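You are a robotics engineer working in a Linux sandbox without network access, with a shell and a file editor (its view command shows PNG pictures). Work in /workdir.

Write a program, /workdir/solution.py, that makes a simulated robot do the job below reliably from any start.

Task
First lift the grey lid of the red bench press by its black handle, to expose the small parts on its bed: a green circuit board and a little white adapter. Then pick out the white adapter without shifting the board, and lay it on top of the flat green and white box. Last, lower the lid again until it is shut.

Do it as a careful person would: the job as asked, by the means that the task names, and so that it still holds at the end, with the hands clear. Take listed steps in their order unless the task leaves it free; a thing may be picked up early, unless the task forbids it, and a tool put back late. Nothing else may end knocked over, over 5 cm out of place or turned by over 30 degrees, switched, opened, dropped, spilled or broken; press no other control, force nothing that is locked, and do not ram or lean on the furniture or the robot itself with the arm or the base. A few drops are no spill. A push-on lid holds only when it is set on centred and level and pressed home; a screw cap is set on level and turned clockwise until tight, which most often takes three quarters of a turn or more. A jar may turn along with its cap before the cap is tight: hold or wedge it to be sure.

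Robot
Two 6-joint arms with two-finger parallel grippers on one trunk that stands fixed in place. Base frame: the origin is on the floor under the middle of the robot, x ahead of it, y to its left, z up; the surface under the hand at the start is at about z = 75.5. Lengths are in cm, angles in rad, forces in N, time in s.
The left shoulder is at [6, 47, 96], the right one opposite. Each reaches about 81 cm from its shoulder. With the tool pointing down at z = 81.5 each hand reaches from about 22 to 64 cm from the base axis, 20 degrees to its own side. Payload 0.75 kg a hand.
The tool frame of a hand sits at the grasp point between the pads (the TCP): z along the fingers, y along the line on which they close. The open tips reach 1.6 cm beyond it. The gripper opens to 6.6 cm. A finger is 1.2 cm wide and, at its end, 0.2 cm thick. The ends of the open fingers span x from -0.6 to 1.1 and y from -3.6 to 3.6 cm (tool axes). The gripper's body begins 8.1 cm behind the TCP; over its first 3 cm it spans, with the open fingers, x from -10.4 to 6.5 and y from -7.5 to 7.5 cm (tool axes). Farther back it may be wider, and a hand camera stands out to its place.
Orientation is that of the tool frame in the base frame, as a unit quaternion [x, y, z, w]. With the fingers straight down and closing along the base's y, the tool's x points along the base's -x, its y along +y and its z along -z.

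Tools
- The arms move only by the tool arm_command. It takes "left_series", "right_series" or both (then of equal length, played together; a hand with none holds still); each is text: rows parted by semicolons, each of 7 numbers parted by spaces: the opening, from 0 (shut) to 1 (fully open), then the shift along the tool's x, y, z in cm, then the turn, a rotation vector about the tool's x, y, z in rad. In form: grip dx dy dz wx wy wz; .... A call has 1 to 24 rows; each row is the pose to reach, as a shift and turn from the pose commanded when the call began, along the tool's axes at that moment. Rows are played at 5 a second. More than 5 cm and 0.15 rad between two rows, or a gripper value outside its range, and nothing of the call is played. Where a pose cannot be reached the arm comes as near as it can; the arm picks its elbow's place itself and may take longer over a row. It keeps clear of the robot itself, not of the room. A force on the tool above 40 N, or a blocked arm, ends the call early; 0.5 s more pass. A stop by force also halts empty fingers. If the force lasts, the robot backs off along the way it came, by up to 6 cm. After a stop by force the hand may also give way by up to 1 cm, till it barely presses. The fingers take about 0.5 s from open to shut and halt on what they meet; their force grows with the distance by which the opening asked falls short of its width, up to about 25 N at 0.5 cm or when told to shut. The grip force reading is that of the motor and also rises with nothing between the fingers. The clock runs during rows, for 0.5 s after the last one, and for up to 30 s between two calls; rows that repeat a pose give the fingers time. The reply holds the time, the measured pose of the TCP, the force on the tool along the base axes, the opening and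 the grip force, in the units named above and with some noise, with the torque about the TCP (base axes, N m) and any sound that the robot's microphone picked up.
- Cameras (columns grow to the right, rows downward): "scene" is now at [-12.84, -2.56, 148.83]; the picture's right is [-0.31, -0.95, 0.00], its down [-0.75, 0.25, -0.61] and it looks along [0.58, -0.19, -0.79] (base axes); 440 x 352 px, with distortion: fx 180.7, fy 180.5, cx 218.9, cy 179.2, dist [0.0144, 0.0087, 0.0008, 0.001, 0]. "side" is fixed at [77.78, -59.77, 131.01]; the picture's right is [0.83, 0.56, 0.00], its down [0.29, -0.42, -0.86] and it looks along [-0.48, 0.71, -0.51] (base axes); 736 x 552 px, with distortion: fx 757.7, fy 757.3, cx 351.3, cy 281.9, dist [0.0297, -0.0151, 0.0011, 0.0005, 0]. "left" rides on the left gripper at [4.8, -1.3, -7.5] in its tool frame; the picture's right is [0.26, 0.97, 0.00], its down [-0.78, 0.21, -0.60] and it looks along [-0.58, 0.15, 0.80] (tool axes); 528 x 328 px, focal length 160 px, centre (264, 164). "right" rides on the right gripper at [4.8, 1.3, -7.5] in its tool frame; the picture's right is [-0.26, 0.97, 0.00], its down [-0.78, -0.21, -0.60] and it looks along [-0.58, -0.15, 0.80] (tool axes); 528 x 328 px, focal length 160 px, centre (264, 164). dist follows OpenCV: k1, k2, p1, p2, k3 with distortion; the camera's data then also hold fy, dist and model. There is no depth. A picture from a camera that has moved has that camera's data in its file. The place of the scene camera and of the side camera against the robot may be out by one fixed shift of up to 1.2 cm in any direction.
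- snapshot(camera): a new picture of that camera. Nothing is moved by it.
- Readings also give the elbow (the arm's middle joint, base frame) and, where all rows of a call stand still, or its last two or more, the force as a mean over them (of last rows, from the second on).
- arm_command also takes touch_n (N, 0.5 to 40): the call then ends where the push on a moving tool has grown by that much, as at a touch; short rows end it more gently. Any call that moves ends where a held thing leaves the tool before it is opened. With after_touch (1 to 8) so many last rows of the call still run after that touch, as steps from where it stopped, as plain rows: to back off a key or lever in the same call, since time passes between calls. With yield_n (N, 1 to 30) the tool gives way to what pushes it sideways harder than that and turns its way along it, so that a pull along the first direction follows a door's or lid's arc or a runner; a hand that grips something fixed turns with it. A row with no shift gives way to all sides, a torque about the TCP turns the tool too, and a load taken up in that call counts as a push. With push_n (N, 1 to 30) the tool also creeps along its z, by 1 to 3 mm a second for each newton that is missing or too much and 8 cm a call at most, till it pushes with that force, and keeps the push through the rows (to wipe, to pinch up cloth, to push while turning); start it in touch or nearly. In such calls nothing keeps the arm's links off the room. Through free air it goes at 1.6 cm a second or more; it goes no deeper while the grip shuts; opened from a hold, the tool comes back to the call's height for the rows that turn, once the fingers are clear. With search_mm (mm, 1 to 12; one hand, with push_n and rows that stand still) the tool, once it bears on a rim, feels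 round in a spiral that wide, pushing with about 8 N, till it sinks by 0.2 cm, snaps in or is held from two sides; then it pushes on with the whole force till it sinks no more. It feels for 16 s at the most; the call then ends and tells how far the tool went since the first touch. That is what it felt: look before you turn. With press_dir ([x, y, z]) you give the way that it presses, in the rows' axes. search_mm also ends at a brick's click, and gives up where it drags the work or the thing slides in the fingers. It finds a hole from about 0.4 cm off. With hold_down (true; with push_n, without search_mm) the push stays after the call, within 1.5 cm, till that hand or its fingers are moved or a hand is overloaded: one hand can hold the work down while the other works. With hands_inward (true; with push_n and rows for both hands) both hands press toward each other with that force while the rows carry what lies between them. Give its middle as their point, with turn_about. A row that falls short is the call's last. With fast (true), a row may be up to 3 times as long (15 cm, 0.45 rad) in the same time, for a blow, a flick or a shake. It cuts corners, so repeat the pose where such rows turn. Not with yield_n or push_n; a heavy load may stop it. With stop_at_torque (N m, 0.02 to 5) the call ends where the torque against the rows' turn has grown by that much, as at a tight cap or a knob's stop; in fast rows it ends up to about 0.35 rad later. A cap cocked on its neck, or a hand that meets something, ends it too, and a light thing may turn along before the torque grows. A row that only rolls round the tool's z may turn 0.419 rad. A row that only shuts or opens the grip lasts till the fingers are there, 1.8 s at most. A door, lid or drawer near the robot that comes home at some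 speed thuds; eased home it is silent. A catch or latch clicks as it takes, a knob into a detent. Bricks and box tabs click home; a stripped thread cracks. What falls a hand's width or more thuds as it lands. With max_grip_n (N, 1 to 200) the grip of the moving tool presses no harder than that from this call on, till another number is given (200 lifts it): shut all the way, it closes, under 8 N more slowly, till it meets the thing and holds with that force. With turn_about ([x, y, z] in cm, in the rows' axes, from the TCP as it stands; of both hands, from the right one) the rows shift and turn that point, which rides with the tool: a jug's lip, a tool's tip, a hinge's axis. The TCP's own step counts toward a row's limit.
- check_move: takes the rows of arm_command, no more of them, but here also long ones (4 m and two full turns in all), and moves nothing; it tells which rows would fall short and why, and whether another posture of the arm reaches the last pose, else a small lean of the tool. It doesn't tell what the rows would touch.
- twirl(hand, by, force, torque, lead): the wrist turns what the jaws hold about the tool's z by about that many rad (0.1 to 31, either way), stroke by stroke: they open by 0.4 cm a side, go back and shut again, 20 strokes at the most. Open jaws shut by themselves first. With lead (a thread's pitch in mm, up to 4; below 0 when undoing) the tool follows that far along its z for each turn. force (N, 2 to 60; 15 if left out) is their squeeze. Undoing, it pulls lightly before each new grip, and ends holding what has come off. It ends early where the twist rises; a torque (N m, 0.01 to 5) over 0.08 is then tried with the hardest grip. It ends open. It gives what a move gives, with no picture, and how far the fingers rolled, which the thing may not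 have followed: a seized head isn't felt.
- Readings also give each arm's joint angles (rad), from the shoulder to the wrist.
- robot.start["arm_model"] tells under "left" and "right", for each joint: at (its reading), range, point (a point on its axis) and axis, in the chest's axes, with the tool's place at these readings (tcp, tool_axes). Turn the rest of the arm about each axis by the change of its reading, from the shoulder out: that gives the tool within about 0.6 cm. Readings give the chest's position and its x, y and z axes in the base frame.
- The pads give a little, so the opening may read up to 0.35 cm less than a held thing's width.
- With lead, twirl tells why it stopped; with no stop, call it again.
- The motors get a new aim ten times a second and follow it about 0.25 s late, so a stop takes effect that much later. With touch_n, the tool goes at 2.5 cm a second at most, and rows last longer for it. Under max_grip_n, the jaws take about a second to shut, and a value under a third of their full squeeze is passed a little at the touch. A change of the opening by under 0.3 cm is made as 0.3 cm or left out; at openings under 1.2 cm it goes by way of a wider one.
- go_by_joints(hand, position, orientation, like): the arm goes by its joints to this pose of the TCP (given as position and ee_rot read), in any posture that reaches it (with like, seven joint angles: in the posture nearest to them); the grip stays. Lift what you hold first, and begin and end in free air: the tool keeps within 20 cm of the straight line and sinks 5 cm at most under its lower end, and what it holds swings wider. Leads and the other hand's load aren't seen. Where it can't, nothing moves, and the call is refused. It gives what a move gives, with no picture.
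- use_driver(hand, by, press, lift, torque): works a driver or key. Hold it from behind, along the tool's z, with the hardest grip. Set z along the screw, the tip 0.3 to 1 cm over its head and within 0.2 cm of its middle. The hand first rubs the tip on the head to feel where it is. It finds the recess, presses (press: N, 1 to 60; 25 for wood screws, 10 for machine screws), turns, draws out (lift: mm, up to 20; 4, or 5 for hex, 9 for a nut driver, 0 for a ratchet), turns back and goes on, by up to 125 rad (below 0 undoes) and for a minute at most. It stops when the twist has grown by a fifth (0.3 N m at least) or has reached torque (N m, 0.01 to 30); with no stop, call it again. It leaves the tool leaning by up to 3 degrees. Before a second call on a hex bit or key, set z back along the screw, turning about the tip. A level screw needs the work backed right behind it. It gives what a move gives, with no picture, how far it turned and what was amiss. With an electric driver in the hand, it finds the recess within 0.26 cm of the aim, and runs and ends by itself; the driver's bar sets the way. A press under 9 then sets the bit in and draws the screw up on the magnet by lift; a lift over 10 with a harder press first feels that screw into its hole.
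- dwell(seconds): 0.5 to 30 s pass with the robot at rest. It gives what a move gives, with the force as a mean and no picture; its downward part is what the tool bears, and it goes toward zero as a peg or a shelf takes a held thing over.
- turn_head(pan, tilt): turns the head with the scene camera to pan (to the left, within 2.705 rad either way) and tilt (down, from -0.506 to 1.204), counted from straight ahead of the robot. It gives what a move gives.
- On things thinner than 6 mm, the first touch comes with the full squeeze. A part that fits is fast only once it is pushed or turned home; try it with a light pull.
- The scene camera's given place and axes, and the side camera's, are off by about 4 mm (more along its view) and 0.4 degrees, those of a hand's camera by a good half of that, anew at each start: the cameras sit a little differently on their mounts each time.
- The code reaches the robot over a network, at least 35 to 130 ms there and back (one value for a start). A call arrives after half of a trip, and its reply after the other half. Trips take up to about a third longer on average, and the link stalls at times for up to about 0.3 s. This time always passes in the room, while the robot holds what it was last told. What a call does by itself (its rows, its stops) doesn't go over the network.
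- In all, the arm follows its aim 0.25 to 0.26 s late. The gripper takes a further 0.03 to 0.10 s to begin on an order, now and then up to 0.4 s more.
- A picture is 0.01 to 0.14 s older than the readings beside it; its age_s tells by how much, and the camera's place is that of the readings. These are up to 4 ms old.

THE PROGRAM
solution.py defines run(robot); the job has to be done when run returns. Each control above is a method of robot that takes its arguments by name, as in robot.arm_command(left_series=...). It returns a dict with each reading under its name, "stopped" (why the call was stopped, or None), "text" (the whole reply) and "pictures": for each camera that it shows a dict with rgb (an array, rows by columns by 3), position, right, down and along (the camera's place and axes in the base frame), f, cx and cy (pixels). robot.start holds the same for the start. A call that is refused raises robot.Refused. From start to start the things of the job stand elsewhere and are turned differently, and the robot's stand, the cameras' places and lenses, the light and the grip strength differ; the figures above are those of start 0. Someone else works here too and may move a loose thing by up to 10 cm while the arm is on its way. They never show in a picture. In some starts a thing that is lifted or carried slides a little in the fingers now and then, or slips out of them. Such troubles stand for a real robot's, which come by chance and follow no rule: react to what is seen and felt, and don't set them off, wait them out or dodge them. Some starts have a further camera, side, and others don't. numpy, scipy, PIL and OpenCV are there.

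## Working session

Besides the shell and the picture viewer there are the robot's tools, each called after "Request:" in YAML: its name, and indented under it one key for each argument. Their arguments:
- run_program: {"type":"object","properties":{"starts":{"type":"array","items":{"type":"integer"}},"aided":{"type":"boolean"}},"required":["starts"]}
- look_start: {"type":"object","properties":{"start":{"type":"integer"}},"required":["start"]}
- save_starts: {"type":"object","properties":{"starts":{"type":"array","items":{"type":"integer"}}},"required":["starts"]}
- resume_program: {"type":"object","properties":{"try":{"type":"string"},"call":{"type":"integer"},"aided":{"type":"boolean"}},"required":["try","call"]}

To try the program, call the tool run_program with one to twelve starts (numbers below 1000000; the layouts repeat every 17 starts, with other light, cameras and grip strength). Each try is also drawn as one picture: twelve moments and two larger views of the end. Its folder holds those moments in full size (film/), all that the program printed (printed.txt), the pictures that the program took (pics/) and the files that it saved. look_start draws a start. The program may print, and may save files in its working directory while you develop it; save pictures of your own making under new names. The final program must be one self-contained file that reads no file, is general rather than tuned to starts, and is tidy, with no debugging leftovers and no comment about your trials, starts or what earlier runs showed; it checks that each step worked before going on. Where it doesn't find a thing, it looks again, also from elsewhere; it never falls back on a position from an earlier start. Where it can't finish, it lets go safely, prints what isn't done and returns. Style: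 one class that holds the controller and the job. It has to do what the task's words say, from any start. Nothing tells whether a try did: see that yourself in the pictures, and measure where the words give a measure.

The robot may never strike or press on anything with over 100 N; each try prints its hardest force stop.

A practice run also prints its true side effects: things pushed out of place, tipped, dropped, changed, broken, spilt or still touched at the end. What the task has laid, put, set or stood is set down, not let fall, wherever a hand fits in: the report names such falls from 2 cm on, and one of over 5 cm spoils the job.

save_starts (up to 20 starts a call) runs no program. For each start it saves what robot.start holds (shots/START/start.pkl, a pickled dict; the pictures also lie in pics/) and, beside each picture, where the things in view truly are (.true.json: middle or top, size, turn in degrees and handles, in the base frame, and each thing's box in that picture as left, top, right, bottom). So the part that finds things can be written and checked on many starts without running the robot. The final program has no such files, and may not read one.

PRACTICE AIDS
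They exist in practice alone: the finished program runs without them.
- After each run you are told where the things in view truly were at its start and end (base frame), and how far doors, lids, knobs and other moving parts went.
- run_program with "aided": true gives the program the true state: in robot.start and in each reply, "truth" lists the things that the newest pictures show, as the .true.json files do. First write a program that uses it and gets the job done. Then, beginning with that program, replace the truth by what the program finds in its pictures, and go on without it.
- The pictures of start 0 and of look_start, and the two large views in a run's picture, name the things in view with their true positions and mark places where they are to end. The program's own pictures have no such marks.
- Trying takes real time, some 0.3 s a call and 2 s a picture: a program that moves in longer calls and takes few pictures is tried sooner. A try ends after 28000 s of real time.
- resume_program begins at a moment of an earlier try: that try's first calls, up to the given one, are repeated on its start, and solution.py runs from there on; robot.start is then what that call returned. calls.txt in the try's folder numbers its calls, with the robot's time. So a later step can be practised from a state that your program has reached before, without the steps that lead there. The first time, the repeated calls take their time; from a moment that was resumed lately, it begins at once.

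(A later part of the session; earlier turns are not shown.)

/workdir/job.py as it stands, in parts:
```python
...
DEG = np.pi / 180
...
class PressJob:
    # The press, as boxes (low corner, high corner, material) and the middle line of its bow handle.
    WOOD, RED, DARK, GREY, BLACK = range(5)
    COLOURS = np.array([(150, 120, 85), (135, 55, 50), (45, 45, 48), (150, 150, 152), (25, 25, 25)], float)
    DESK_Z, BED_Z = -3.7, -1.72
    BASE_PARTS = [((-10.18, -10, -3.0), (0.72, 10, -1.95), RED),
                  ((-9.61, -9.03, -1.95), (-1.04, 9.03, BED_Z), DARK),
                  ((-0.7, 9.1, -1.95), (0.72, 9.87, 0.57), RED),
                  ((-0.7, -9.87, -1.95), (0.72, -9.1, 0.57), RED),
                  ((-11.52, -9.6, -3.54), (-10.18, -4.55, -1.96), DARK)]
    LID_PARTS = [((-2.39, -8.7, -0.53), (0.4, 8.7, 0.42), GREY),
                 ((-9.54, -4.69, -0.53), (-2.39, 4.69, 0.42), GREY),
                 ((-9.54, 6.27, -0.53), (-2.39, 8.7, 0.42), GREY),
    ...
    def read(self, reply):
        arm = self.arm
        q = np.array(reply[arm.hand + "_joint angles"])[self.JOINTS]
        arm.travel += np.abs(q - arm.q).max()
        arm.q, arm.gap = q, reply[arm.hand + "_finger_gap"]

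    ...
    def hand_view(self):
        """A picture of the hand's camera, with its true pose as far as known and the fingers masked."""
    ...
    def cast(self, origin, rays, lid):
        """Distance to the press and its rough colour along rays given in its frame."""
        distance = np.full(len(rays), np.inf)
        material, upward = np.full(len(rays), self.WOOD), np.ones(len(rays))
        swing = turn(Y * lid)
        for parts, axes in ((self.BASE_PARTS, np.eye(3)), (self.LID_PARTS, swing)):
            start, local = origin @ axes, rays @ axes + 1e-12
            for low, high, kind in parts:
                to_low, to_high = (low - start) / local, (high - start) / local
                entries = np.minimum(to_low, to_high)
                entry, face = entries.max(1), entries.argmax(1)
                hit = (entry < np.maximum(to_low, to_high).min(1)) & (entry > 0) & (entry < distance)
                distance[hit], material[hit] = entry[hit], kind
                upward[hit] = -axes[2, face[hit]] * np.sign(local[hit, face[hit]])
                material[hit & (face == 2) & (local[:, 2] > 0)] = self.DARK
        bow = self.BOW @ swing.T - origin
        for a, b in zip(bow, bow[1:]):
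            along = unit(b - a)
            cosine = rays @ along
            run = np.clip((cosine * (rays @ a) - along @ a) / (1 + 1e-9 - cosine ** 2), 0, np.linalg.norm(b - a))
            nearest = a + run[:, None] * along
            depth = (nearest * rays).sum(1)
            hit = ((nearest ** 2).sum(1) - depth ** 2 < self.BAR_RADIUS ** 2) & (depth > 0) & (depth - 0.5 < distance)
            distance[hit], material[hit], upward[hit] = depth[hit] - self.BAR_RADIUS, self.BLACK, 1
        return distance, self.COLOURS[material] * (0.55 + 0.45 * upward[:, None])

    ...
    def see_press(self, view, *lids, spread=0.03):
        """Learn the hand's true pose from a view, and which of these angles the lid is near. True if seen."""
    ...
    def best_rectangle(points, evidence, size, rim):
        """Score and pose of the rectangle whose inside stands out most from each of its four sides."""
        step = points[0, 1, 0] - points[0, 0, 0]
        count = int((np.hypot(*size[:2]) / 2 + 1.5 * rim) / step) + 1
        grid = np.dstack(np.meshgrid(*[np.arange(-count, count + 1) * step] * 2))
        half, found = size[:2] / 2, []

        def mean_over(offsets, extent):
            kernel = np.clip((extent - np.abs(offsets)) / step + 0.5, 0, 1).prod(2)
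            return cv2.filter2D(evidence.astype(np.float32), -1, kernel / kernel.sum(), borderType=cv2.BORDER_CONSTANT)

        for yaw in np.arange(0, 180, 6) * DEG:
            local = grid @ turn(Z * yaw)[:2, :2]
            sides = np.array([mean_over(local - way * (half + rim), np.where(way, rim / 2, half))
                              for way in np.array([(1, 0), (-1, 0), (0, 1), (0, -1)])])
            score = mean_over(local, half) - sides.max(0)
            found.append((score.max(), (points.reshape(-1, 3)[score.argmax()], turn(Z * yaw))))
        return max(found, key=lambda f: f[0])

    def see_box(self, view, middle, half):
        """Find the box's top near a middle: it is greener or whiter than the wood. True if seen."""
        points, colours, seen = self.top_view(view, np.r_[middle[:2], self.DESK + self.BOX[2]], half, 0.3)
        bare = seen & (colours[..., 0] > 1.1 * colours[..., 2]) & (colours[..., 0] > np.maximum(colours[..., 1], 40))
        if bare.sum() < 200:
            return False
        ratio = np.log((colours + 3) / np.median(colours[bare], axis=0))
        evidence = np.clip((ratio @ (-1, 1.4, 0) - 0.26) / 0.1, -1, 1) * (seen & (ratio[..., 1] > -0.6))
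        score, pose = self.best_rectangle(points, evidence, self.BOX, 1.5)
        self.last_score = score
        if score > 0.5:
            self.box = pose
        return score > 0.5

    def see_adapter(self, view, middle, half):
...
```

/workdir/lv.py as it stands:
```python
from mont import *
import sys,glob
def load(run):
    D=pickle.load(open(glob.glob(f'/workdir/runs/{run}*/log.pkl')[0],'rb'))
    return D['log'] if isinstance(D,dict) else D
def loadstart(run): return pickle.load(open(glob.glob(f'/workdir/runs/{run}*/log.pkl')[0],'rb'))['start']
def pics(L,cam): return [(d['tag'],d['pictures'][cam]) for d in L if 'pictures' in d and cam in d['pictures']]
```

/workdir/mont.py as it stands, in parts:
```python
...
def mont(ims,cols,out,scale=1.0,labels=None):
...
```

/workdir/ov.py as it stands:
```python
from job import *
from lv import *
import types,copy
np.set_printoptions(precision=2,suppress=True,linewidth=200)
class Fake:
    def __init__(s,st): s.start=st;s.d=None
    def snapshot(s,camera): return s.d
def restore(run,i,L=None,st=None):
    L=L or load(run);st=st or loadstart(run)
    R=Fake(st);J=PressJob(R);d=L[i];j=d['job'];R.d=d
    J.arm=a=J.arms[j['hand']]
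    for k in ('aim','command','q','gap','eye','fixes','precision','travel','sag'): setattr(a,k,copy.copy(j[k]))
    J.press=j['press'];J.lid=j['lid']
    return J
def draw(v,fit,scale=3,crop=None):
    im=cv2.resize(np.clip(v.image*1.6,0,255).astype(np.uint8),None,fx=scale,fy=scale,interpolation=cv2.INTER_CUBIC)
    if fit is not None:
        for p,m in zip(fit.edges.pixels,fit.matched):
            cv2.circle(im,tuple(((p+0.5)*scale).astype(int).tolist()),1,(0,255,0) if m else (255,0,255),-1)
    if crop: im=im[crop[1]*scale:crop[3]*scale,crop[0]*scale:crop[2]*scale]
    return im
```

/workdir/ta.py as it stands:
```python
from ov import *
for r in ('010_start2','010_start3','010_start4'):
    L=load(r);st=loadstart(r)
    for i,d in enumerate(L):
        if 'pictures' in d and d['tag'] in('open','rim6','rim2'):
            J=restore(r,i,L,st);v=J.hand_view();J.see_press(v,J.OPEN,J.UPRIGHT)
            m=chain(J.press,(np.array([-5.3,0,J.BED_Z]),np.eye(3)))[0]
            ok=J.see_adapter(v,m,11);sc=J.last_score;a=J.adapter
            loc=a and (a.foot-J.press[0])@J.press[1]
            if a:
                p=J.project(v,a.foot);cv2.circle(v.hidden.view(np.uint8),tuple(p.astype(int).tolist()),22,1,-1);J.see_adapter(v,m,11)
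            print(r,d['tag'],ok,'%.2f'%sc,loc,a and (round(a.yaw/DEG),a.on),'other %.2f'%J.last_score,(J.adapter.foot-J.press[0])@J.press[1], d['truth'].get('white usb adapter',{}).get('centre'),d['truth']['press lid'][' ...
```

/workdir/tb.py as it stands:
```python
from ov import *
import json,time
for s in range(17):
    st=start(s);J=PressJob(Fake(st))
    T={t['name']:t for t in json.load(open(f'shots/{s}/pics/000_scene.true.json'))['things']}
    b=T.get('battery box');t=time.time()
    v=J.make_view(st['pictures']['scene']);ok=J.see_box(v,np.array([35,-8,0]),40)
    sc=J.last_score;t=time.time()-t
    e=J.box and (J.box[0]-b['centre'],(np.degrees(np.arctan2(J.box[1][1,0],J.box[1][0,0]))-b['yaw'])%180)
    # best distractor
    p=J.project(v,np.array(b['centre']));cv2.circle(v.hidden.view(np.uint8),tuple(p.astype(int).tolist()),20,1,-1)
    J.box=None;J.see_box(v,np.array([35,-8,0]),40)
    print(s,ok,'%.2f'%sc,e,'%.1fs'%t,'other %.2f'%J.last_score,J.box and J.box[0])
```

```bash
cd /workdir; python - <<'E'
s=open('job.py').read()
s=s.replace("score = mean_over(local, half) - sides.max(0)","score = mean_over(local, half) - 0.7 * sides.max(0) - 0.3 * sides.mean(0)")
s=s.replace('''        evidence = np.clip((ratio @ (-1, 1.4, 0) - 0.26) / 0.1, -1, 1) * (seen & (ratio[..., 1] > -0.6))
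''','''        likely = np.where(((points - self.press[0]) @ self.press[1])[..., 0] < -11, 1, 0.3)
        evidence = np.clip((ratio @ (-1, 1.4, 0) - 0.26) / 0.1, -1, likely) * (seen & (ratio[..., 1] > -0.6))
''')
s=s.replace('''        if score > 0.5:
            self.box = pose
        return score > 0.5
''','''        if score > 0.6:
            self.box = pose
        return score > 0.6
''')
open('job.py','w').write(s)
s=open('tb.py').read()
s=s.replace("t=time.time()\n","t=time.time();J.press=np.array(T['press lid']['pivot']),np.eye(3)\n",1)
open('tb.py','w').write(s)
s=open('ta.py').read()
s=s.replace("(J.adapter.foot-J.press[0])@J.press[1], d","d")
open('ta.py','w').write(s)
E
python tb.py; python ta.py
```

```text
0 True 1.81 (array([-0.5, -0.5,  0.9]), np.float64(90.0)) 0.5s other 0.61 [53.2  4.5 77.3]
1 True 1.91 (array([-0.5,  0.7,  0.9]), np.float64(88.0)) 0.4s other 0.67 [51.7  4.8 77.3]
2 True 1.92 (array([-0.5, -0.2,  0.9]), np.float64(87.0)) 0.5s other 0.63 [47.2 14.1 77.3]
3 True 1.74 (array([0.5, 0.8, 0.9]), np.float64(94.0)) 0.5s other 0.56 None
4 True 1.93 (array([-0.6, -0.6,  0.9]), np.float64(90.0)) 0.5s other 0.54 None
5 True 1.91 (array([-0.5,  0.3,  0.9]), np.float64(92.0)) 0.5s other 0.57 None
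6 True 0.92 (array([0.5, 0.7, 0.9]), np.float64(89.0)) 0.5s other 0.59 None
7 True 1.91 (array([-0.8, -0.3,  0.9]), np.float64(91.0)) 0.5s other 0.61 [45.7  9.  77.3]
8 True 1.79 (array([0.1, 0.6, 0.9]), np.float64(88.0)) 0.4s other 0.67 [52.6  9.9 77.3]
9 True 1.07 (array([-0. ,  0.5,  0.9]), np.float64(86.0)) 0.5s other 0.57 None
10 True 1.86 (array([1. , 0.2, 0.9]), np.float64(86.0)) 0.5s other 0.60 None
11 True 1.38 (array([-0.9,  1. ,  0.9]), np.float64(92.0)) 0.5s other 0.59 None
12 True 1.17 (array([0.2, 0.3, 0.9]), np.float64(91.0)) 0.5s other 0.56 None
13 True 1.85 (array([0.4, 0.5, 0.9]), np.float64(90.0)) 0.5s other 0.62 [48.1  9.9 77.3]
14 True 1.61 (array([-0.6, -0.1,  0.9]), np.float64(85.0)) 0.5s other 0.56 None
15 True 1.89 (array([-0.9, -0.7,  0.9]), np.float64(86.00000000000001)) 0.5s other 0.66 [46.3  3.9 77.3]
16 True 1.56 (array([-0.8, -0.6,  0.9]), np.float64(99.0)) 0.5s other 0.65 [52.6  9.9 77.3]
010_start2 open True 0.95 [-5.4   4.1  -1.72] (174, 'press') other 0.33 [48.1, 0.5, 77.8] [53.7, -3.5, 79.2]
010_start2 rim6 False 0.26 None None other 0.26 None [53.7, -3.5, 79.2]Traceback (most recent call last):
  File "/workdir/ta.py", line 8, in <module>
    ok=J.see_adapter(v,m,11);sc=J.last_score;a=J.adapter
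                                ^^^^^^^^^^^^
AttributeError: 'PressJob' object has no attribute 'last_score'
```

Request:
run_program:
  starts: [7]
  aided: true

```text
start 7: the program ran to its end; ended at 122 s after 97 calls; force stops 0; side effects: none; picture: runs/011_start7/film.png
truly, at the start (base frame, cm): press lid middle [48.9, -8.5, 79.2], turned to -0.7 degrees (shut 0.0, open 110.0); battery box middle [33.6, -20.7, 76.4], turned 149.0 degrees; wireless charging pad middle [48.0, -25.0, 77.0], turned -90.0 degrees; glue tin middle [47.5, 6.5, 76.9], turned -90.0 degrees; test button middle [45.0, -36.0, 77.5], slid to -0.0 (shut 0.0, open 0.2); steel screw dish middle [47.7, 15.0, 76.8], turned 90.0 degrees; green circuit board middle [48.4, -12.5, 77.6], turned 90.0 degrees; battery tester middle [47.0, -40.0, 78.2], turned -90.0 degrees; bonding press middle [48.3, -8.5, 77.7], turned -90.0 degrees; blue glue brush middle [45.5, 28.2, 76.3], turned 92.0 degrees; heat switch middle [57.2, -42.6, 79.0], turned to -12.0 degrees (shut -12.0, open 12.0); spray head middle [70.1, 9.6, 88.4], turned 128.0 degrees; tape roll middle [61.2, 9.5, 77.0], turned 90.0 degrees; screen warming plate middle [65.0, -36.0, 79.8], turned -90.0 degrees; blue circuit board middle [43.5, -53.0, 75.6], turned -84.0 degrees; spray trigger middle [71.5, 7.8, 95.2], turned to -0.0 degrees (shut 0.0, open 22.0)
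truly, at the end (base frame, cm): press lid middle [49.0, -8.5, 79.0], turned to -3.1 degrees (shut 0.0, open 110.0); battery box middle [33.4, -20.3, 76.4], turned 148.0 degrees; green circuit board middle [48.4, -12.5, 77.6], turned 90.0 degrees; bonding press middle [48.3, -8.5, 77.7], turned -90.0 degrees; glue tin middle [47.5, 6.5, 76.9], turned -90.0 degrees; wireless charging pad middle [48.0, -25.0, 77.0], turned -90.0 degrees; steel screw dish middle [47.7, 15.0, 76.8], turned 90.0 degrees; tape roll middle [61.2, 9.5, 77.0], turned 90.0 degrees; test button middle [45.0, -36.0, 77.5], slid to -0.0 (shut 0.0, open 0.2); spray head middle [70.1, 9.6, 88.4], turned 128.0 degrees; steel tweezers middle [47.3, 41.0, 76.3], turned 86.0 degrees; spray trigger middle [71.5, 7.8, 95.2], turned to -0.0 degrees (shut 0.0, open 22.0); tweezer arm middle [47.6, 39.9, 76.3], turned to -0.0 degrees (shut 0.0, open 4.0); glass cleaner bottle middle [69.0, 11.0, 85.6], turned 128.0 degrees; blue glue brush middle [45.5, 28.2, 76.3], turned 92.0 degrees; small black battery middle [61.7, 15.0, 76.2], turned 82.0 degrees
truly, parts that move: press lid turns from 0 (shut) to 110 (open) degrees: -0.7 at the start, -3.1 to 110 on the way, -3.1 at the end; test button slides from 0 (shut) to 2 (open) mm: -0 at the start, -0 to -0 on the way, -0 at the end; heat switch turns from -12 (shut) to 12 (open) degrees: -12 at the start, -12 to -12 on the way, -12 at the end; spray trigger turns from 0 (shut) to 22 (open) degrees: -0 at the start, -0 to -0 on the way, -0 at the end; tweezer arm turns from 0 (shut) to 4 (open) degrees: -0 at the start, -0 to -0 on the way, -0 at the end
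Done: the adapter lies on the box and the lid is shut.
calls 97 t 121.3 13 lift_handle thud
```

```bash
cd /workdir; cat runs/011_start7/trace.txt
```

```text
  0   6.2                travel           tip [ 29.62  41.76 104.4 ] gap 6.60 el 1.95 F 13
  1   8.0                travel           tip [43.   -8.73 93.8 ] gap 6.60 el 1.35 F 17
  2   8.0                calibrate_eye  True  el 1.34 F 17
  3   9.2 survey         travel           tip [40.61 -8.53 92.76] gap 6.60 el 1.56 F 19
  4   9.2 survey         see_press      True q 0.85 lid 0.3 true -0.7 el 1.56 F 19
  4   9.2 lift_handle    choose          10.0 el 1.56 F 19
  5  13.5 lift_handle    travel           tip [ 43.25 -12.58  89.37] gap 3.00 el 1.62 F 7
  6  13.5 lift_handle    see_press      True q 0.89 lid -0.3 true -0.7 el 1.62 F 7
  7  15.1 lift_handle    travel           tip [ 44.18 -10.82  84.6 ] gap 3.00 el 1.58 F 15
  8  15.9 lift_handle    settle          0.08 tip [ 44.21 -10.55  84.47] gap 3.00 el 1.57 F 16
  9  15.9 lift_handle    see_press      True q 0.88 lid -0.3 true -0.7 el 1.57 F 16
  9  15.9 lift_handle    settle          0.07 tip [ 44.13 -10.56  84.41] gap 3.00 el 1.57 F 16
 11  18.4 lift_handle    settle          0.14 tip [44.53 -9.58 81.97] gap 3.00 el 1.54 F 16
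 12  21.3 lift_handle    set_fingers      tip [44.48 -9.4  82.  ] gap 1.00 el 1.53 F 15
 14  23.7 lift_handle    see_press      True q 0.81 lid 55.8 true 55.3 hand 55.1 d 0.65 el 1.15 F 28
 15  26.8 lift_handle    set_fingers      tip [50.88 -9.17 87.38] gap 1.35 el 1.15 F 5
 19  30.0 lift_handle    settle          0.27 tip [51.46 -9.77 87.16] gap 1.35 el 1.13 F 25
 20  31.4 lift_handle    set_fingers      tip [51.55 -9.79 87.19] gap 1.00 el 1.13 F 26
 22  33.5 lift_handle    see_press      True q 0.85 lid 80.7 true 80.9 hand 80.0 d 0.83 el 0.90 F 29
 24  35.5 lift_handle    see_press      True q 0.78 lid 94.8 true 95.1 hand 93.8 d 0.75 el 0.74 F 32
 29  43.2 lift_handle    travel           tip [ 56.   -12.76  94.12] gap 1.52 el 0.80 F 31
 30  46.8 survey         travel           tip [40.58 -8.63 93.66] gap 1.52 el 1.53 F 20
 31  46.8 survey         see_press      True q 0.78 lid 110.1 true 110.0 el 1.53 F 20
 32  49.1 survey         travel           tip [40.53 -8.72 93.67] gap 1.52 el 1.54 F 16
 33  49.1 survey         see_press      True q 0.8 lid 110.3 true 110.0 el 1.54 F 16
 33  49.1 find_adapter   see_adapter    True s 0.89 (array([47.3 , -4.7 , 77.48]), 6, 'press') true [48.1, -4.5, 77.8] 90.0 el 1.54 F 16
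 33  49.1 pick_adapter   choose          [ 6. 20.] el 1.54 F 16
 34  51.1 pick_adapter   travel           tip [44.52 -5.31 84.93] gap 2.62 el 1.18 F 21
 35  51.1 pick_adapter   see_press      True q 0.73 lid 110.7 true 110.0 el 1.17 F 21
 35  51.1 pick_adapter   see_adapter    True s 0.98 (array([47.3 , -4.7 , 77.48]), 0, 'press') true [48.1, -4.5, 77.8] 90.0 el 1.17 F 21
 36  52.7 pick_adapter   travel           tip [46.69 -4.89 79.6 ] gap 2.62 el 1.05 F 22
 40  56.1 pick_adapter   settle          0.32 tip [46.58 -4.65 79.53] gap 2.62 el 1.03 F 8
 41  56.1 pick_adapter   see_press      True q 0.67 lid 110.7 true 110.0 el 1.03 F 8
 41  56.1 pick_adapter   see_adapter    True s 0.95 (array([47.4 , -4.7 , 77.48]), 174, 'press') true [48.1, -4.5, 77.8] 90.0 el 1.03 F 8
 44  59.3 pick_adapter   settle          0.09 tip [46.88 -4.53 79.8 ] gap 2.62 el 1.00 F 27
 45  60.5 pick_adapter   settle          0.14 tip [47.34 -4.59 78.35] gap 2.62 el 0.93 F 22
 48  63.1 pick_adapter   settle          0.16 tip [47.6  -4.6  77.77] gap 2.65 el 0.92 F 8
 49  65.3 pick_adapter   set_fingers      tip [47.51 -4.7  77.71] gap 0.97 el 0.92 F 17
 50  66.5 pick_adapter   travel           tip [47.53 -4.91 79.48] gap 0.97 el 0.87 F 9
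 50  66.5 pick_adapter   settle          0.18 tip [47.53 -4.91 79.48] gap 0.97 el 0.87 F 9
 51  66.5 find_box       see_box        True s 1.94 [ 32.6 -21.   77.3] true [33.6, -20.7, 76.4] el 0.87 F 9
 51  66.5 carry_to_box   choose          [44. 15.] el 0.87 F 9
 52  70.0 carry_to_box   travel           tip [ 42.93 -10.31  79.47] gap 0.97 el 1.42 F 21
 52  70.0 carry_to_box   settle          0.28 tip [ 42.93 -10.31  79.47] gap 0.97 el 1.42 F 21
 53  72.2 carry_to_box   travel           tip [ 37.95 -15.44  79.76] gap 0.97 el 1.84 F 17
 53  72.2 carry_to_box   settle          0.36 tip [ 37.95 -15.44  79.76] gap 0.97 el 1.84 F 17
 54  74.5 carry_to_box   travel           tip [ 33.01 -20.67  79.64] gap 0.97 el 2.15 F 16
 54  74.5 carry_to_box   settle          0.34 tip [ 33.01 -20.67  79.64] gap 0.97 el 2.15 F 16
 55  74.5 carry_to_box   see_box        True s 0.81 [ 31.4 -21.6  77.3] true [33.6, -20.7, 76.4] el 2.16 F 16
 65  83.5                lower_to_touch True [ 2.21  2.15  1.75  1.35  1.11  0.89  0.53  0.29 -0.04 -0.02 -0.12] el 2.22 F 21
 66  84.9 let_go         set_fingers      tip [ 31.84 -21.29  77.35] gap 2.33 el 2.22 F 18
 67  86.5 let_go         travel           tip [ 31.16 -21.98  81.36] gap 2.38 el 2.25 F 14
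 68  87.5 let_go         travel           tip [ 30.37 -22.78  84.91] gap 2.38 el 2.25 F 11
 68  87.5 find_adapter   choose          [ 0. 20.] el 2.25 F 11
 69  88.3 find_adapter   travel           tip [ 30.34 -22.92  88.09] gap 2.38 el 2.27 F 13
 70  88.3 find_adapter   see_adapter    True s 0.79 (array([ 31.3, -21.3,  77.3]), 36, 'box') true [32.3, -21.2, 77.6] 135.0 el 2.27 F 13
 71  90.9 survey         travel           tip [40.66 -8.85 92.74] gap 2.38 el 1.54 F 16
 72  90.9 survey         see_press      True q 0.8 lid 110.3 true 110.0 el 1.53 F 16
 72  90.9 swing_by_strip choose          20.0 el 1.53 F 16
 73  94.1 swing_by_strip travel           tip [ 52.66 -16.02  94.05] gap 3.27 el 1.07 F 23
 74  94.1 swing_by_strip see_press      True q 0.69 lid 109.6 true 110.0 el 1.07 F 23
 75  95.5 swing_by_strip travel           tip [ 54.53 -16.05  89.09] gap 3.27 el 1.07 F 5
 76  96.3 swing_by_strip settle          0.12 tip [ 54.58 -16.14  88.89] gap 3.27 el 1.08 F 9
 77  96.3 swing_by_strip see_press      True q 0.56 lid 109.6 true 110.0 el 1.07 F 9
 80  99.2 swing_by_strip settle          0.10 tip [ 54.63 -16.26  89.04] gap 3.27 el 1.07 F 17
 84 102.8 swing_by_strip settle          0.11 tip [ 55.43 -16.09  86.55] gap 3.27 el 1.06 F 9
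 85 104.2 swing_by_strip set_fingers      tip [ 55.43 -16.09  86.55] gap 2.40 el 1.06 F 7
 87 106.5 swing_by_strip see_press      True q 0.69 lid 62.5 true 61.6 el 1.54 F 17
 89 108.6 swing_by_strip see_press      True q 0.59 lid 30.5 true 29.2 el 1.80 F 5
 92 117.2 let_go         set_fingers      tip [ 44.87 -16.22  78.42] gap 3.20 el 1.93 F 6
 93 118.8 let_go         travel           tip [ 42.03 -16.12  81.09] gap 3.20 el 2.00 F 16
 94 119.8 let_go         travel           tip [ 39.09 -16.06  83.69] gap 3.20 el 2.07 F 16
 95 121.3 survey         travel           tip [40.48 -8.56 93.57] gap 3.20 el 1.53 F 9
 96 121.3 survey         see_press      True q 0.79 lid -2.4 true -3.1 el 1.53 F 9
```

View /workdir/runs/011_start7/film.png

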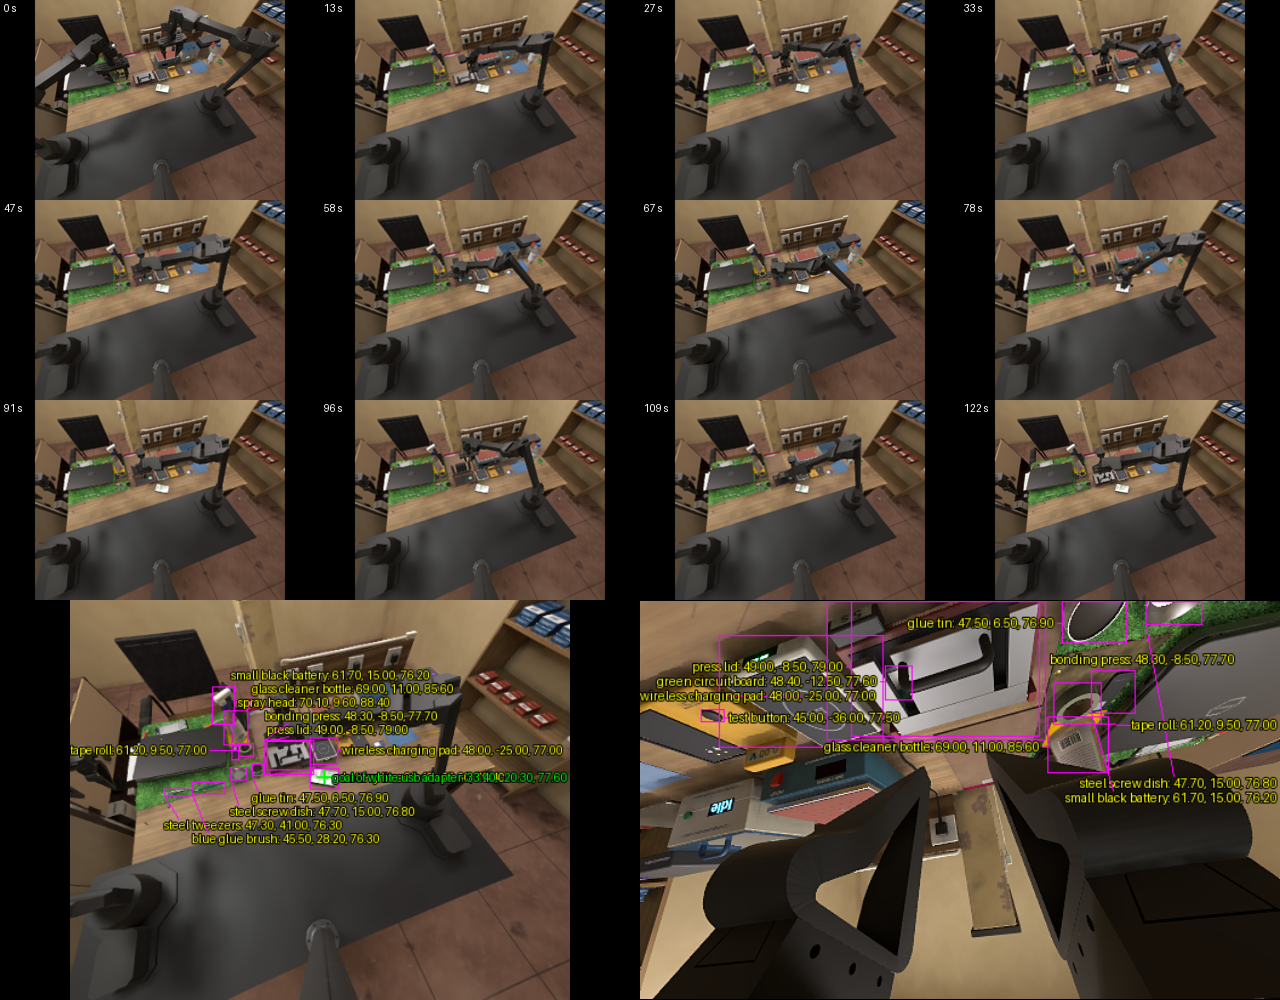

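```bash
cd /workdir; cat > a.py <<'E'
from ov import *
r='011_start7';L=load(r);st=loadstart(r)
ims=[L[i]['pictures']['right']['rgb'] for i in (35,41,55,70,77,89)]
mont(ims,2,'v/a.png',1.3,[35,41,55,70,77,89])
E
python a.py
```

```text
(no output)
```

View /workdir/v/a.png

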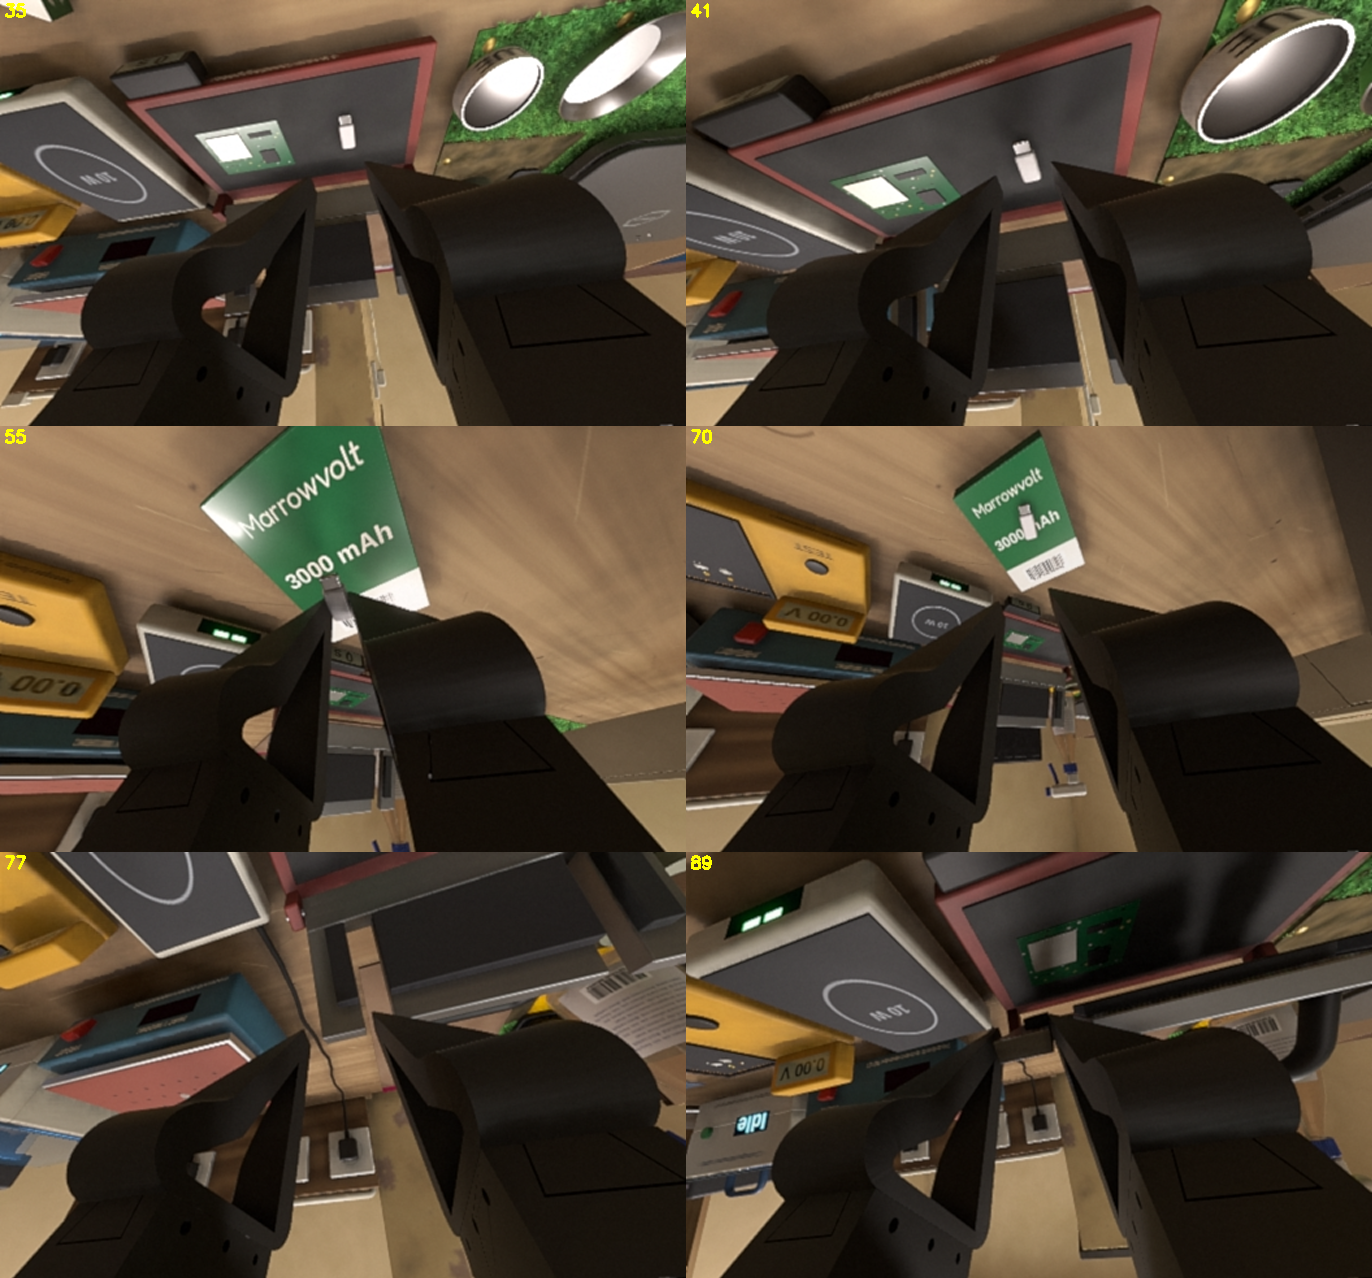

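```bash
cd /workdir; cat > a.py <<'E'
from ov import *
r='011_start7';L=load(r);st=loadstart(r)
ims=[]
for i,lid in ((77,110),(74,110),(89,29)):
    J=restore(r,i,L,st);v=J.hand_view();J.see_press(v,lid*DEG);print(J.last_fit.quality)
    ims.append(draw(v,J.last_fit,3,(100,0,528,160)))
mont(ims,1,'v/a.png',1)
E
python a.py
```

```text
0.5673758865248227
0.6848137535816619
0.5952890792291221
```

View /workdir/v/a.png

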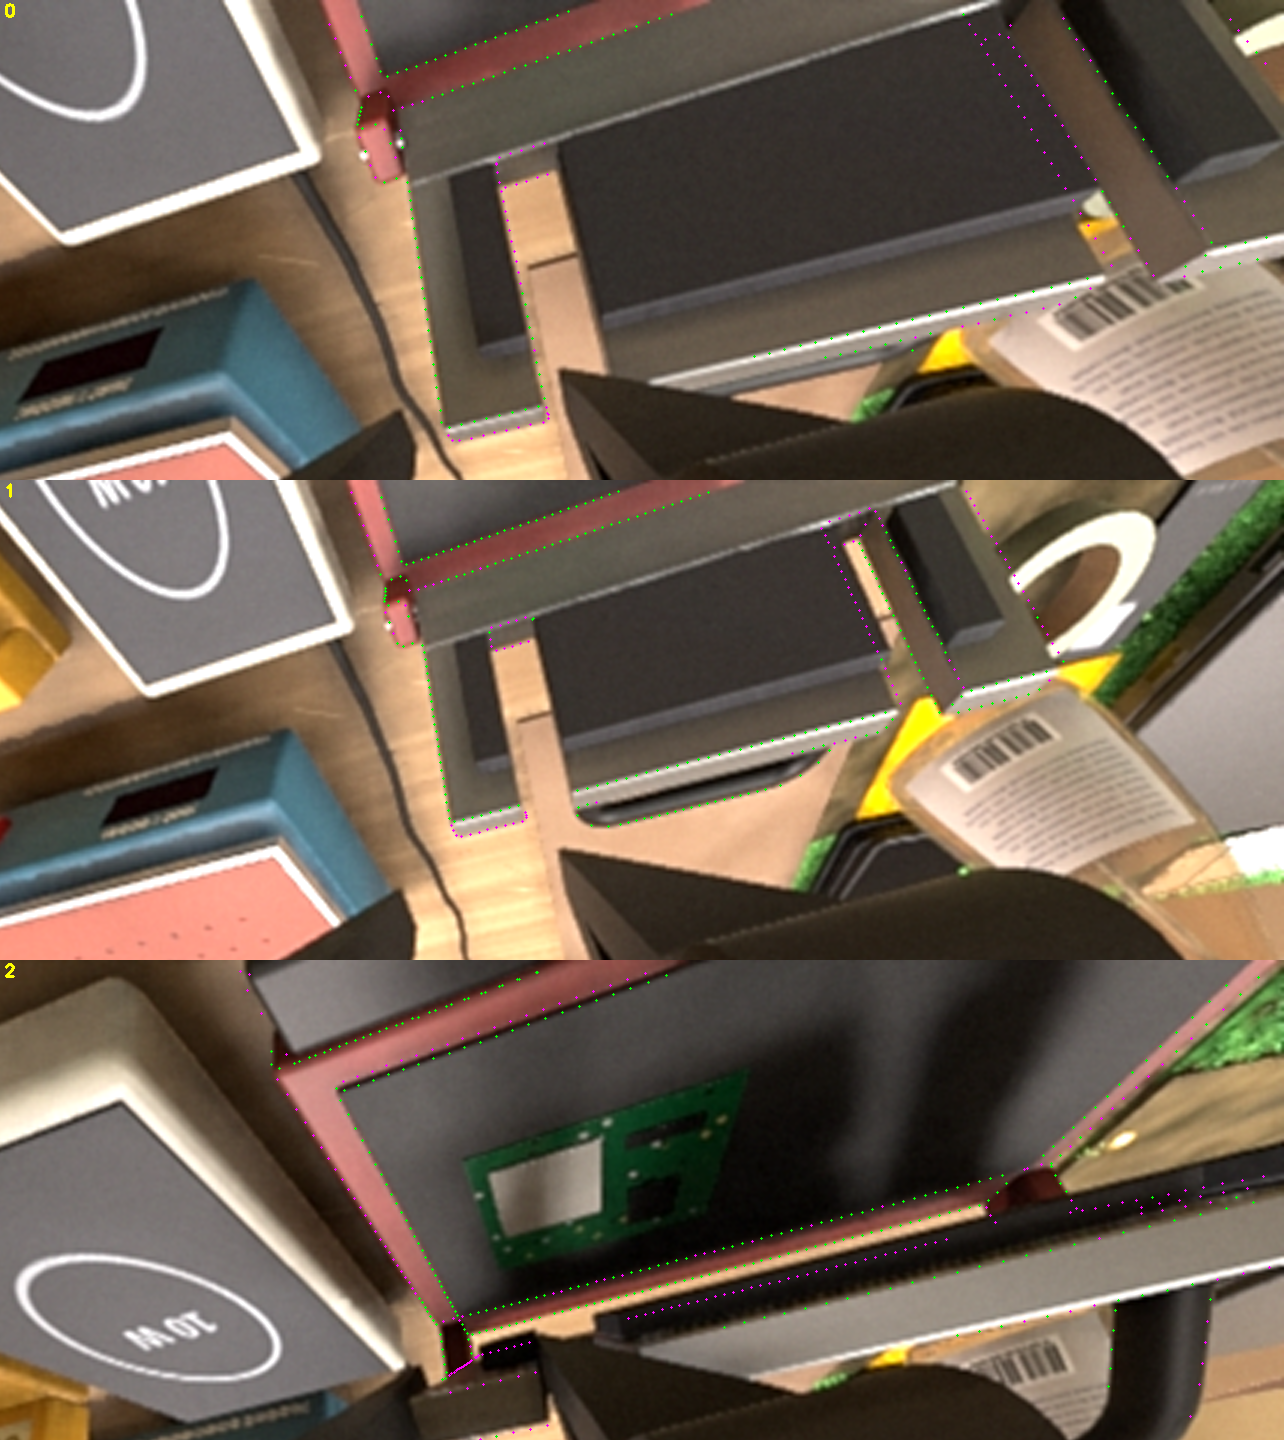

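```bash
cd /workdir; cat ba2.py
```

```text
from ov import *
import sys
names='bx0 bx1 by bz0 bz1 dx0 dx1 dy dz1 px0 px1 py0 py1 pz1 tx0 ty0 ty1 tz0 tz1 lx0 lx1 lx2 lz0 lz1 ly0 ly1 ly2 hx hz hy hr'.split()
P0=dict(bx0=-10.17,bx1=.78,by=10,bz0=-3.3,bz1=-2.13,dx0=-9.54,dx1=-.95,dy=9,dz1=-1.7,px0=-.75,px1=.75,py0=8.97,py1=9.87,pz1=.52,tx0=-11.57,ty0=-9.48,ty1=-4.55,tz0=-3.6,tz1=-2.11,lx0=-9.47,lx1=-2.28,lx2=.46,lz0=-.6,lz1=.38,ly0=4.71,ly1=6.33,ly2=8.71,hx=-8.2,hz=3.67,hy=4.01,hr=.47)
def setp(p):
    d=SimpleNamespace(**dict(zip(names,p)));C=PressJob
    C.BASE_PARTS=[((d.bx0,-d.by,d.bz0),(d.bx1,d.by,d.bz1),C.RED),((d.dx0,-d.dy,d.bz1),(d.dx1,d.dy,d.dz1),C.DARK),((d.px0,d.py0,d.bz1),(d.px1,d.py1,d.pz1),C.RED),((d.px0,-d.py1,d.bz1),(d.px1,-d.py0,d.pz1),C.RED),((d.tx0,d.ty0,d.tz0),(d.bx0,d.ty1,d.tz1),C.DARK)]
    C.LID_PARTS=[((d.lx1,-d.ly2,d.lz0),(d.lx2,d.ly2,d.lz1),C.GREY),((d.lx0,-d.ly0,d.lz0),(d.lx1,d.ly0,d.lz1),C.GREY),((d.lx0,d.ly1,d.lz0),(d.lx1,d.ly2,d.lz1),C.GREY),((d.lx0,-d.ly2,d.lz0),(d.lx1,-d.ly1,d.lz1),C.GREY)]
    C.BOW=np.array([(d.hx,s*y,z) for s in (1,-1) for y,z in [(d.hy,d.lz1),(d.hy,d.hz-1.13),(d.hy-.15,d.hz-.57),(d.hy-.56,d.hz-.15),(d.hy-1.13,d.hz)][::s]]);C.BAR_RADIUS=d.hr
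def lines(J,cam,lid):
    swing=turn(Y*lid)
    fixed=[l for lo,hi,_ in J.BASE_PARTS for l in J.box_edges(lo,hi)]
    sw=[l for lo,hi,_ in J.LID_PARTS for l in J.box_edges(lo,hi)]
    for a,b in zip(J.BOW,J.BOW[1:]):
        ac=unit(np.cross(b-a,cam[0]@swing-a))*J.BAR_RADIUS;sw+=[(a+ac,b+ac),(a-ac,b-ac)]
    return np.array(fixed+[(swing@a,swing@b) for a,b in sw])
if __name__=='__main__':
    p=np.array([P0[n] for n in names],float);p0=p.copy();setp(p)
    V=[]
    for run in sys.argv[1:]:
        L=load(run);st=loadstart(run)
        for i,d in enumerate(L):
            if d['call']=='snapshot' and 'right' in d['pictures'] and d['tag'] and 'press lid' in d['truth'] and d['job']['fixes']:
                J=restore(run,i,L,st);J.lid=d['truth']['press lid']['now']*DEG;v=J.hand_view();J.last_fit=None;J.see_press(v,0.002);f=J.last_fit
                if f is None or f.quality<0.5: continue
                J2=restore(run,i,L,st)
                V.append(SimpleNamespace(J=J,v=v,cam=chain(inverse(J.press),chain(shifted(J2.true_pose(v.q),f.x),J.arm.eye)),lid=d['truth']['press lid']['now']*DEG,tag=run+d['tag']))
    print(len(V))
    for it,reach in enumerate((3,2,2,2,2,2)):
        H=np.eye(len(p))/0.3**2;g=-H@(p-p0);H[2,2]+=1e7;keep=[];Q=[]
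        for w in V:
            setp(p);J=w.J;e=J.press_edges(w.v,w.cam,w.lid);m,wt=J.find_edges(w.v,e,reach);Ls=lines(J,w.cam,w.lid)
            a=Ls[:,0];dd=Ls[:,1]-a;t=np.clip(((e.points[:,None]-a)*dd).sum(2)/(dd**2).sum(1),0,1);dist=np.linalg.norm(a+t[...,None]*dd-e.points[:,None],axis=2);li=dist.argmin(1);t=t[np.arange(len(li)),li][:,None]
            A=[]
            for k in range(len(p)):
                q=p.copy();q[k]+=1e-3;setp(q);L2=lines(J,w.cam,w.lid);A.append(((J.project(w.v,L2[li,0]*(1-t)+L2[li,1]*t,w.cam)-e.pixels)*e.normals).sum(1)/1e-3)
            A=np.array(A).T;B=np.array([((J.project(w.v,e.points,shifted(w.cam,1e-4*x))-e.pixels)*e.normals).sum(1)/1e-4 for x in np.eye(6)]).T
            W=wt/(1+(m/(1.2 if it<2 else 0.7))**2)**2;Bi=np.linalg.inv(B.T@(B*W[:,None])+np.diag([30]*3+[2e4]*3));AB=A.T@(B*W[:,None]);gb=B.T@(W*m)
            H+=A.T@(A*W[:,None])-AB@Bi@AB.T;g+=A.T@(W*m)-AB@Bi@gb;keep.append((Bi,AB,gb));Q.append(((abs(m)<.8)&(wt>.2)).mean())
        s=np.linalg.solve(H,g);p+=s
        for w,(Bi,AB,gb) in zip(V,keep): w.cam=shifted(w.cam,Bi@(gb-AB.T@s))
        print(it,np.mean(Q),np.min(Q))
    print({n:(round(a,2),round(b,2)) for n,a,b in zip(names,p0.tolist(),p.tolist())})
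    print([(w.tag,round(q,2)) for w,q in zip(V,Q)])
```

```bash
cd /workdir; python - <<'E'
s=open('job.py').read()
s=s.replace('''    WOOD, RED, DARK, GREY, BLACK = range(5)
    COLOURS = np.array([(150, 120, 85), (135, 55, 50), (45, 45, 48), (150, 150, 152), (25, 25, 25)], float)
''','''    WOOD, RED, DARK, GREY, BLACK, SHADED = range(6)
    COLOURS = np.array([(150, 120, 85), (135, 55, 50), (45, 45, 48), (150, 150, 152), (25, 25, 25), (80, 78, 72)], float)
''')
s=s.replace("material[hit & (face == 2) & (local[:, 2] > 0)] = self.DARK","material[hit & (kind == self.GREY) & (face == 2) & (local[:, 2] > 0)] = self.SHADED")
open('job.py','w').write(s)
s=open('ba2.py').read()
s=s.replace("hx hz hy hr'","hx hz hy hr rz0 rz1 qx0 qx1 qy qz'")
import re
s=re.sub(r"P0=dict\(.*\)\n","P0=dict(bx0=-10.18,bx1=.72,by=10,bz0=-3.0,bz1=-1.95,dx0=-9.61,dx1=-1.04,dy=9.03,dz1=-1.72,px0=-.7,px1=.72,py0=9.1,py1=9.87,pz1=.57,tx0=-11.52,ty0=-9.6,ty1=-4.55,tz0=-3.54,tz1=-1.96,lx0=-9.54,lx1=-2.39,lx2=.4,lz0=-.45,lz1=.42,ly0=4.69,ly1=6.27,ly2=8.7,hx=-8.27,hz=3.64,hy=4.01,hr=.47,rz0=-.55,rz1=.42,qx0=-8.3,qx1=-2.4,qy=7.7,qz=-1.0)\n",s)
s=s.replace("C.LID_PARTS=[((d.lx1,-d.ly2,d.lz0),(d.lx2,d.ly2,d.lz1),C.GREY),","C.LID_PARTS=[((d.qx0,-d.ly0,d.qz),(d.qx1,d.ly0,d.lz0),C.BLACK),((d.qx0,d.ly1,d.qz),(d.qx1,d.qy,d.lz0),C.BLACK),((d.qx0,-d.qy,d.qz),(d.qx1,-d.ly1,d.lz0),C.BLACK),((d.lx1,-d.ly2,d.rz0),(d.lx2,d.ly2,d.rz1),C.GREY),")
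s=s.replace("J.see_press(v,0.002)","J.see_press(v,J.lid,spread=0.002)").replace("f.quality<0.5:","f.quality<0.4:")
s=s.replace("enumerate((3,2,2,2,2,2))","enumerate((5,4,3,2,2,2,2))")
s=s.replace("print([(w.tag,round(q,2)) for w,q in zip(V,Q)])","print(sorted([(round(float(q),2),w.tag) for w,q in zip(V,Q)])[:25]);pickle.dump(p,open('ba.pkl','wb'))")
open('ba2.py','w').write(s)
E
time python ba2.py 010_start2 010_start3 010_start4 011_start7
```

```text
78
0 0.6651405971919417 0.2631578947368421
1 0.7335408216061686 0.40229885057471265
2 0.7822815655382579 0.529126213592233
3 0.7959306214844813 0.554726368159204
4 0.7980491212496525 0.5632754342431762
5 0.8001269025182035 0.5555555555555556
6 0.8021999391715595 0.5481481481481482
{'bx0': (-10.18, -10.21), 'bx1': (0.72, 0.68), 'by': (10.0, 10.0), 'bz0': (-3.0, -2.94), 'bz1': (-1.95, -1.93), 'dx0': (-9.61, -9.67), 'dx1': (-1.04, -1.0), 'dy': (9.03, 9.05), 'dz1': (-1.72, -1.77), 'px0': (-0.7, -0.69), 'px1': (0.72, 0.81), 'py0': (9.1, 9.06), 'py1': (9.87, 9.9), 'pz1': (0.57, 0.57), 'tx0': (-11.52, -11.48), 'ty0': (-9.6, -9.6), 'ty1': (-4.55, -4.55), 'tz0': (-3.54, -3.65), 'tz1': (-1.96, -2.03), 'lx0': (-9.54, -9.54), 'lx1': (-2.39, -2.3), 'lx2': (0.4, 0.44), 'lz0': (-0.45, -0.46), 'lz1': (0.42, 0.49), 'ly0': (4.69, 4.7), 'ly1': (6.27, 6.34), 'ly2': (8.7, 8.71), 'hx': (-8.27, -8.27), 'hz': (3.64, 3.74), 'hy': (4.01, 4.01), 'hr': (0.47, 0.48), 'rz0': (-0.55, -0.46), 'rz1': (0.42, 0.49), 'qx0': (-8.3, -8.08), 'qx1': (-2.4, -2.58), 'qy': (7.7, 7.52), 'qz': (-1.0, -1.04)}
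[(0.55, '010_start3down'), (0.57, '011_start7swing_by_strip'), (0.64, '010_start2down'), (0.64, '010_start2rim2'), (0.64, '010_start3pinched'), (0.64, '010_start3rim6'), (0.65, '010_start3let go'), (0.66, '011_start7pick_adapter'), (0.67, '010_start3down'), (0.67, '011_start7swing_by_strip'), (0.69, '010_start2down'), (0.69, '010_start2let go'), (0.69, '010_start2pinched'), (0.7, '010_start2rim6'), (0.7, '010_start3rim2'), (0.71, '010_start4let go'), (0.71, '011_start7pick_adapter'), (0.75, '010_start2set'), (0.75, '010_start4down'), (0.75, '010_start4rim2'), (0.75, '011_start7swing_by_strip'), (0.76, '010_start4open'), (0.76, '010_start4pinched'), (0.76, '010_start4set'), (0.77, '010_start3held')]
real	1m0.886s
user	1m16.547s
sys	0m0.572s
```

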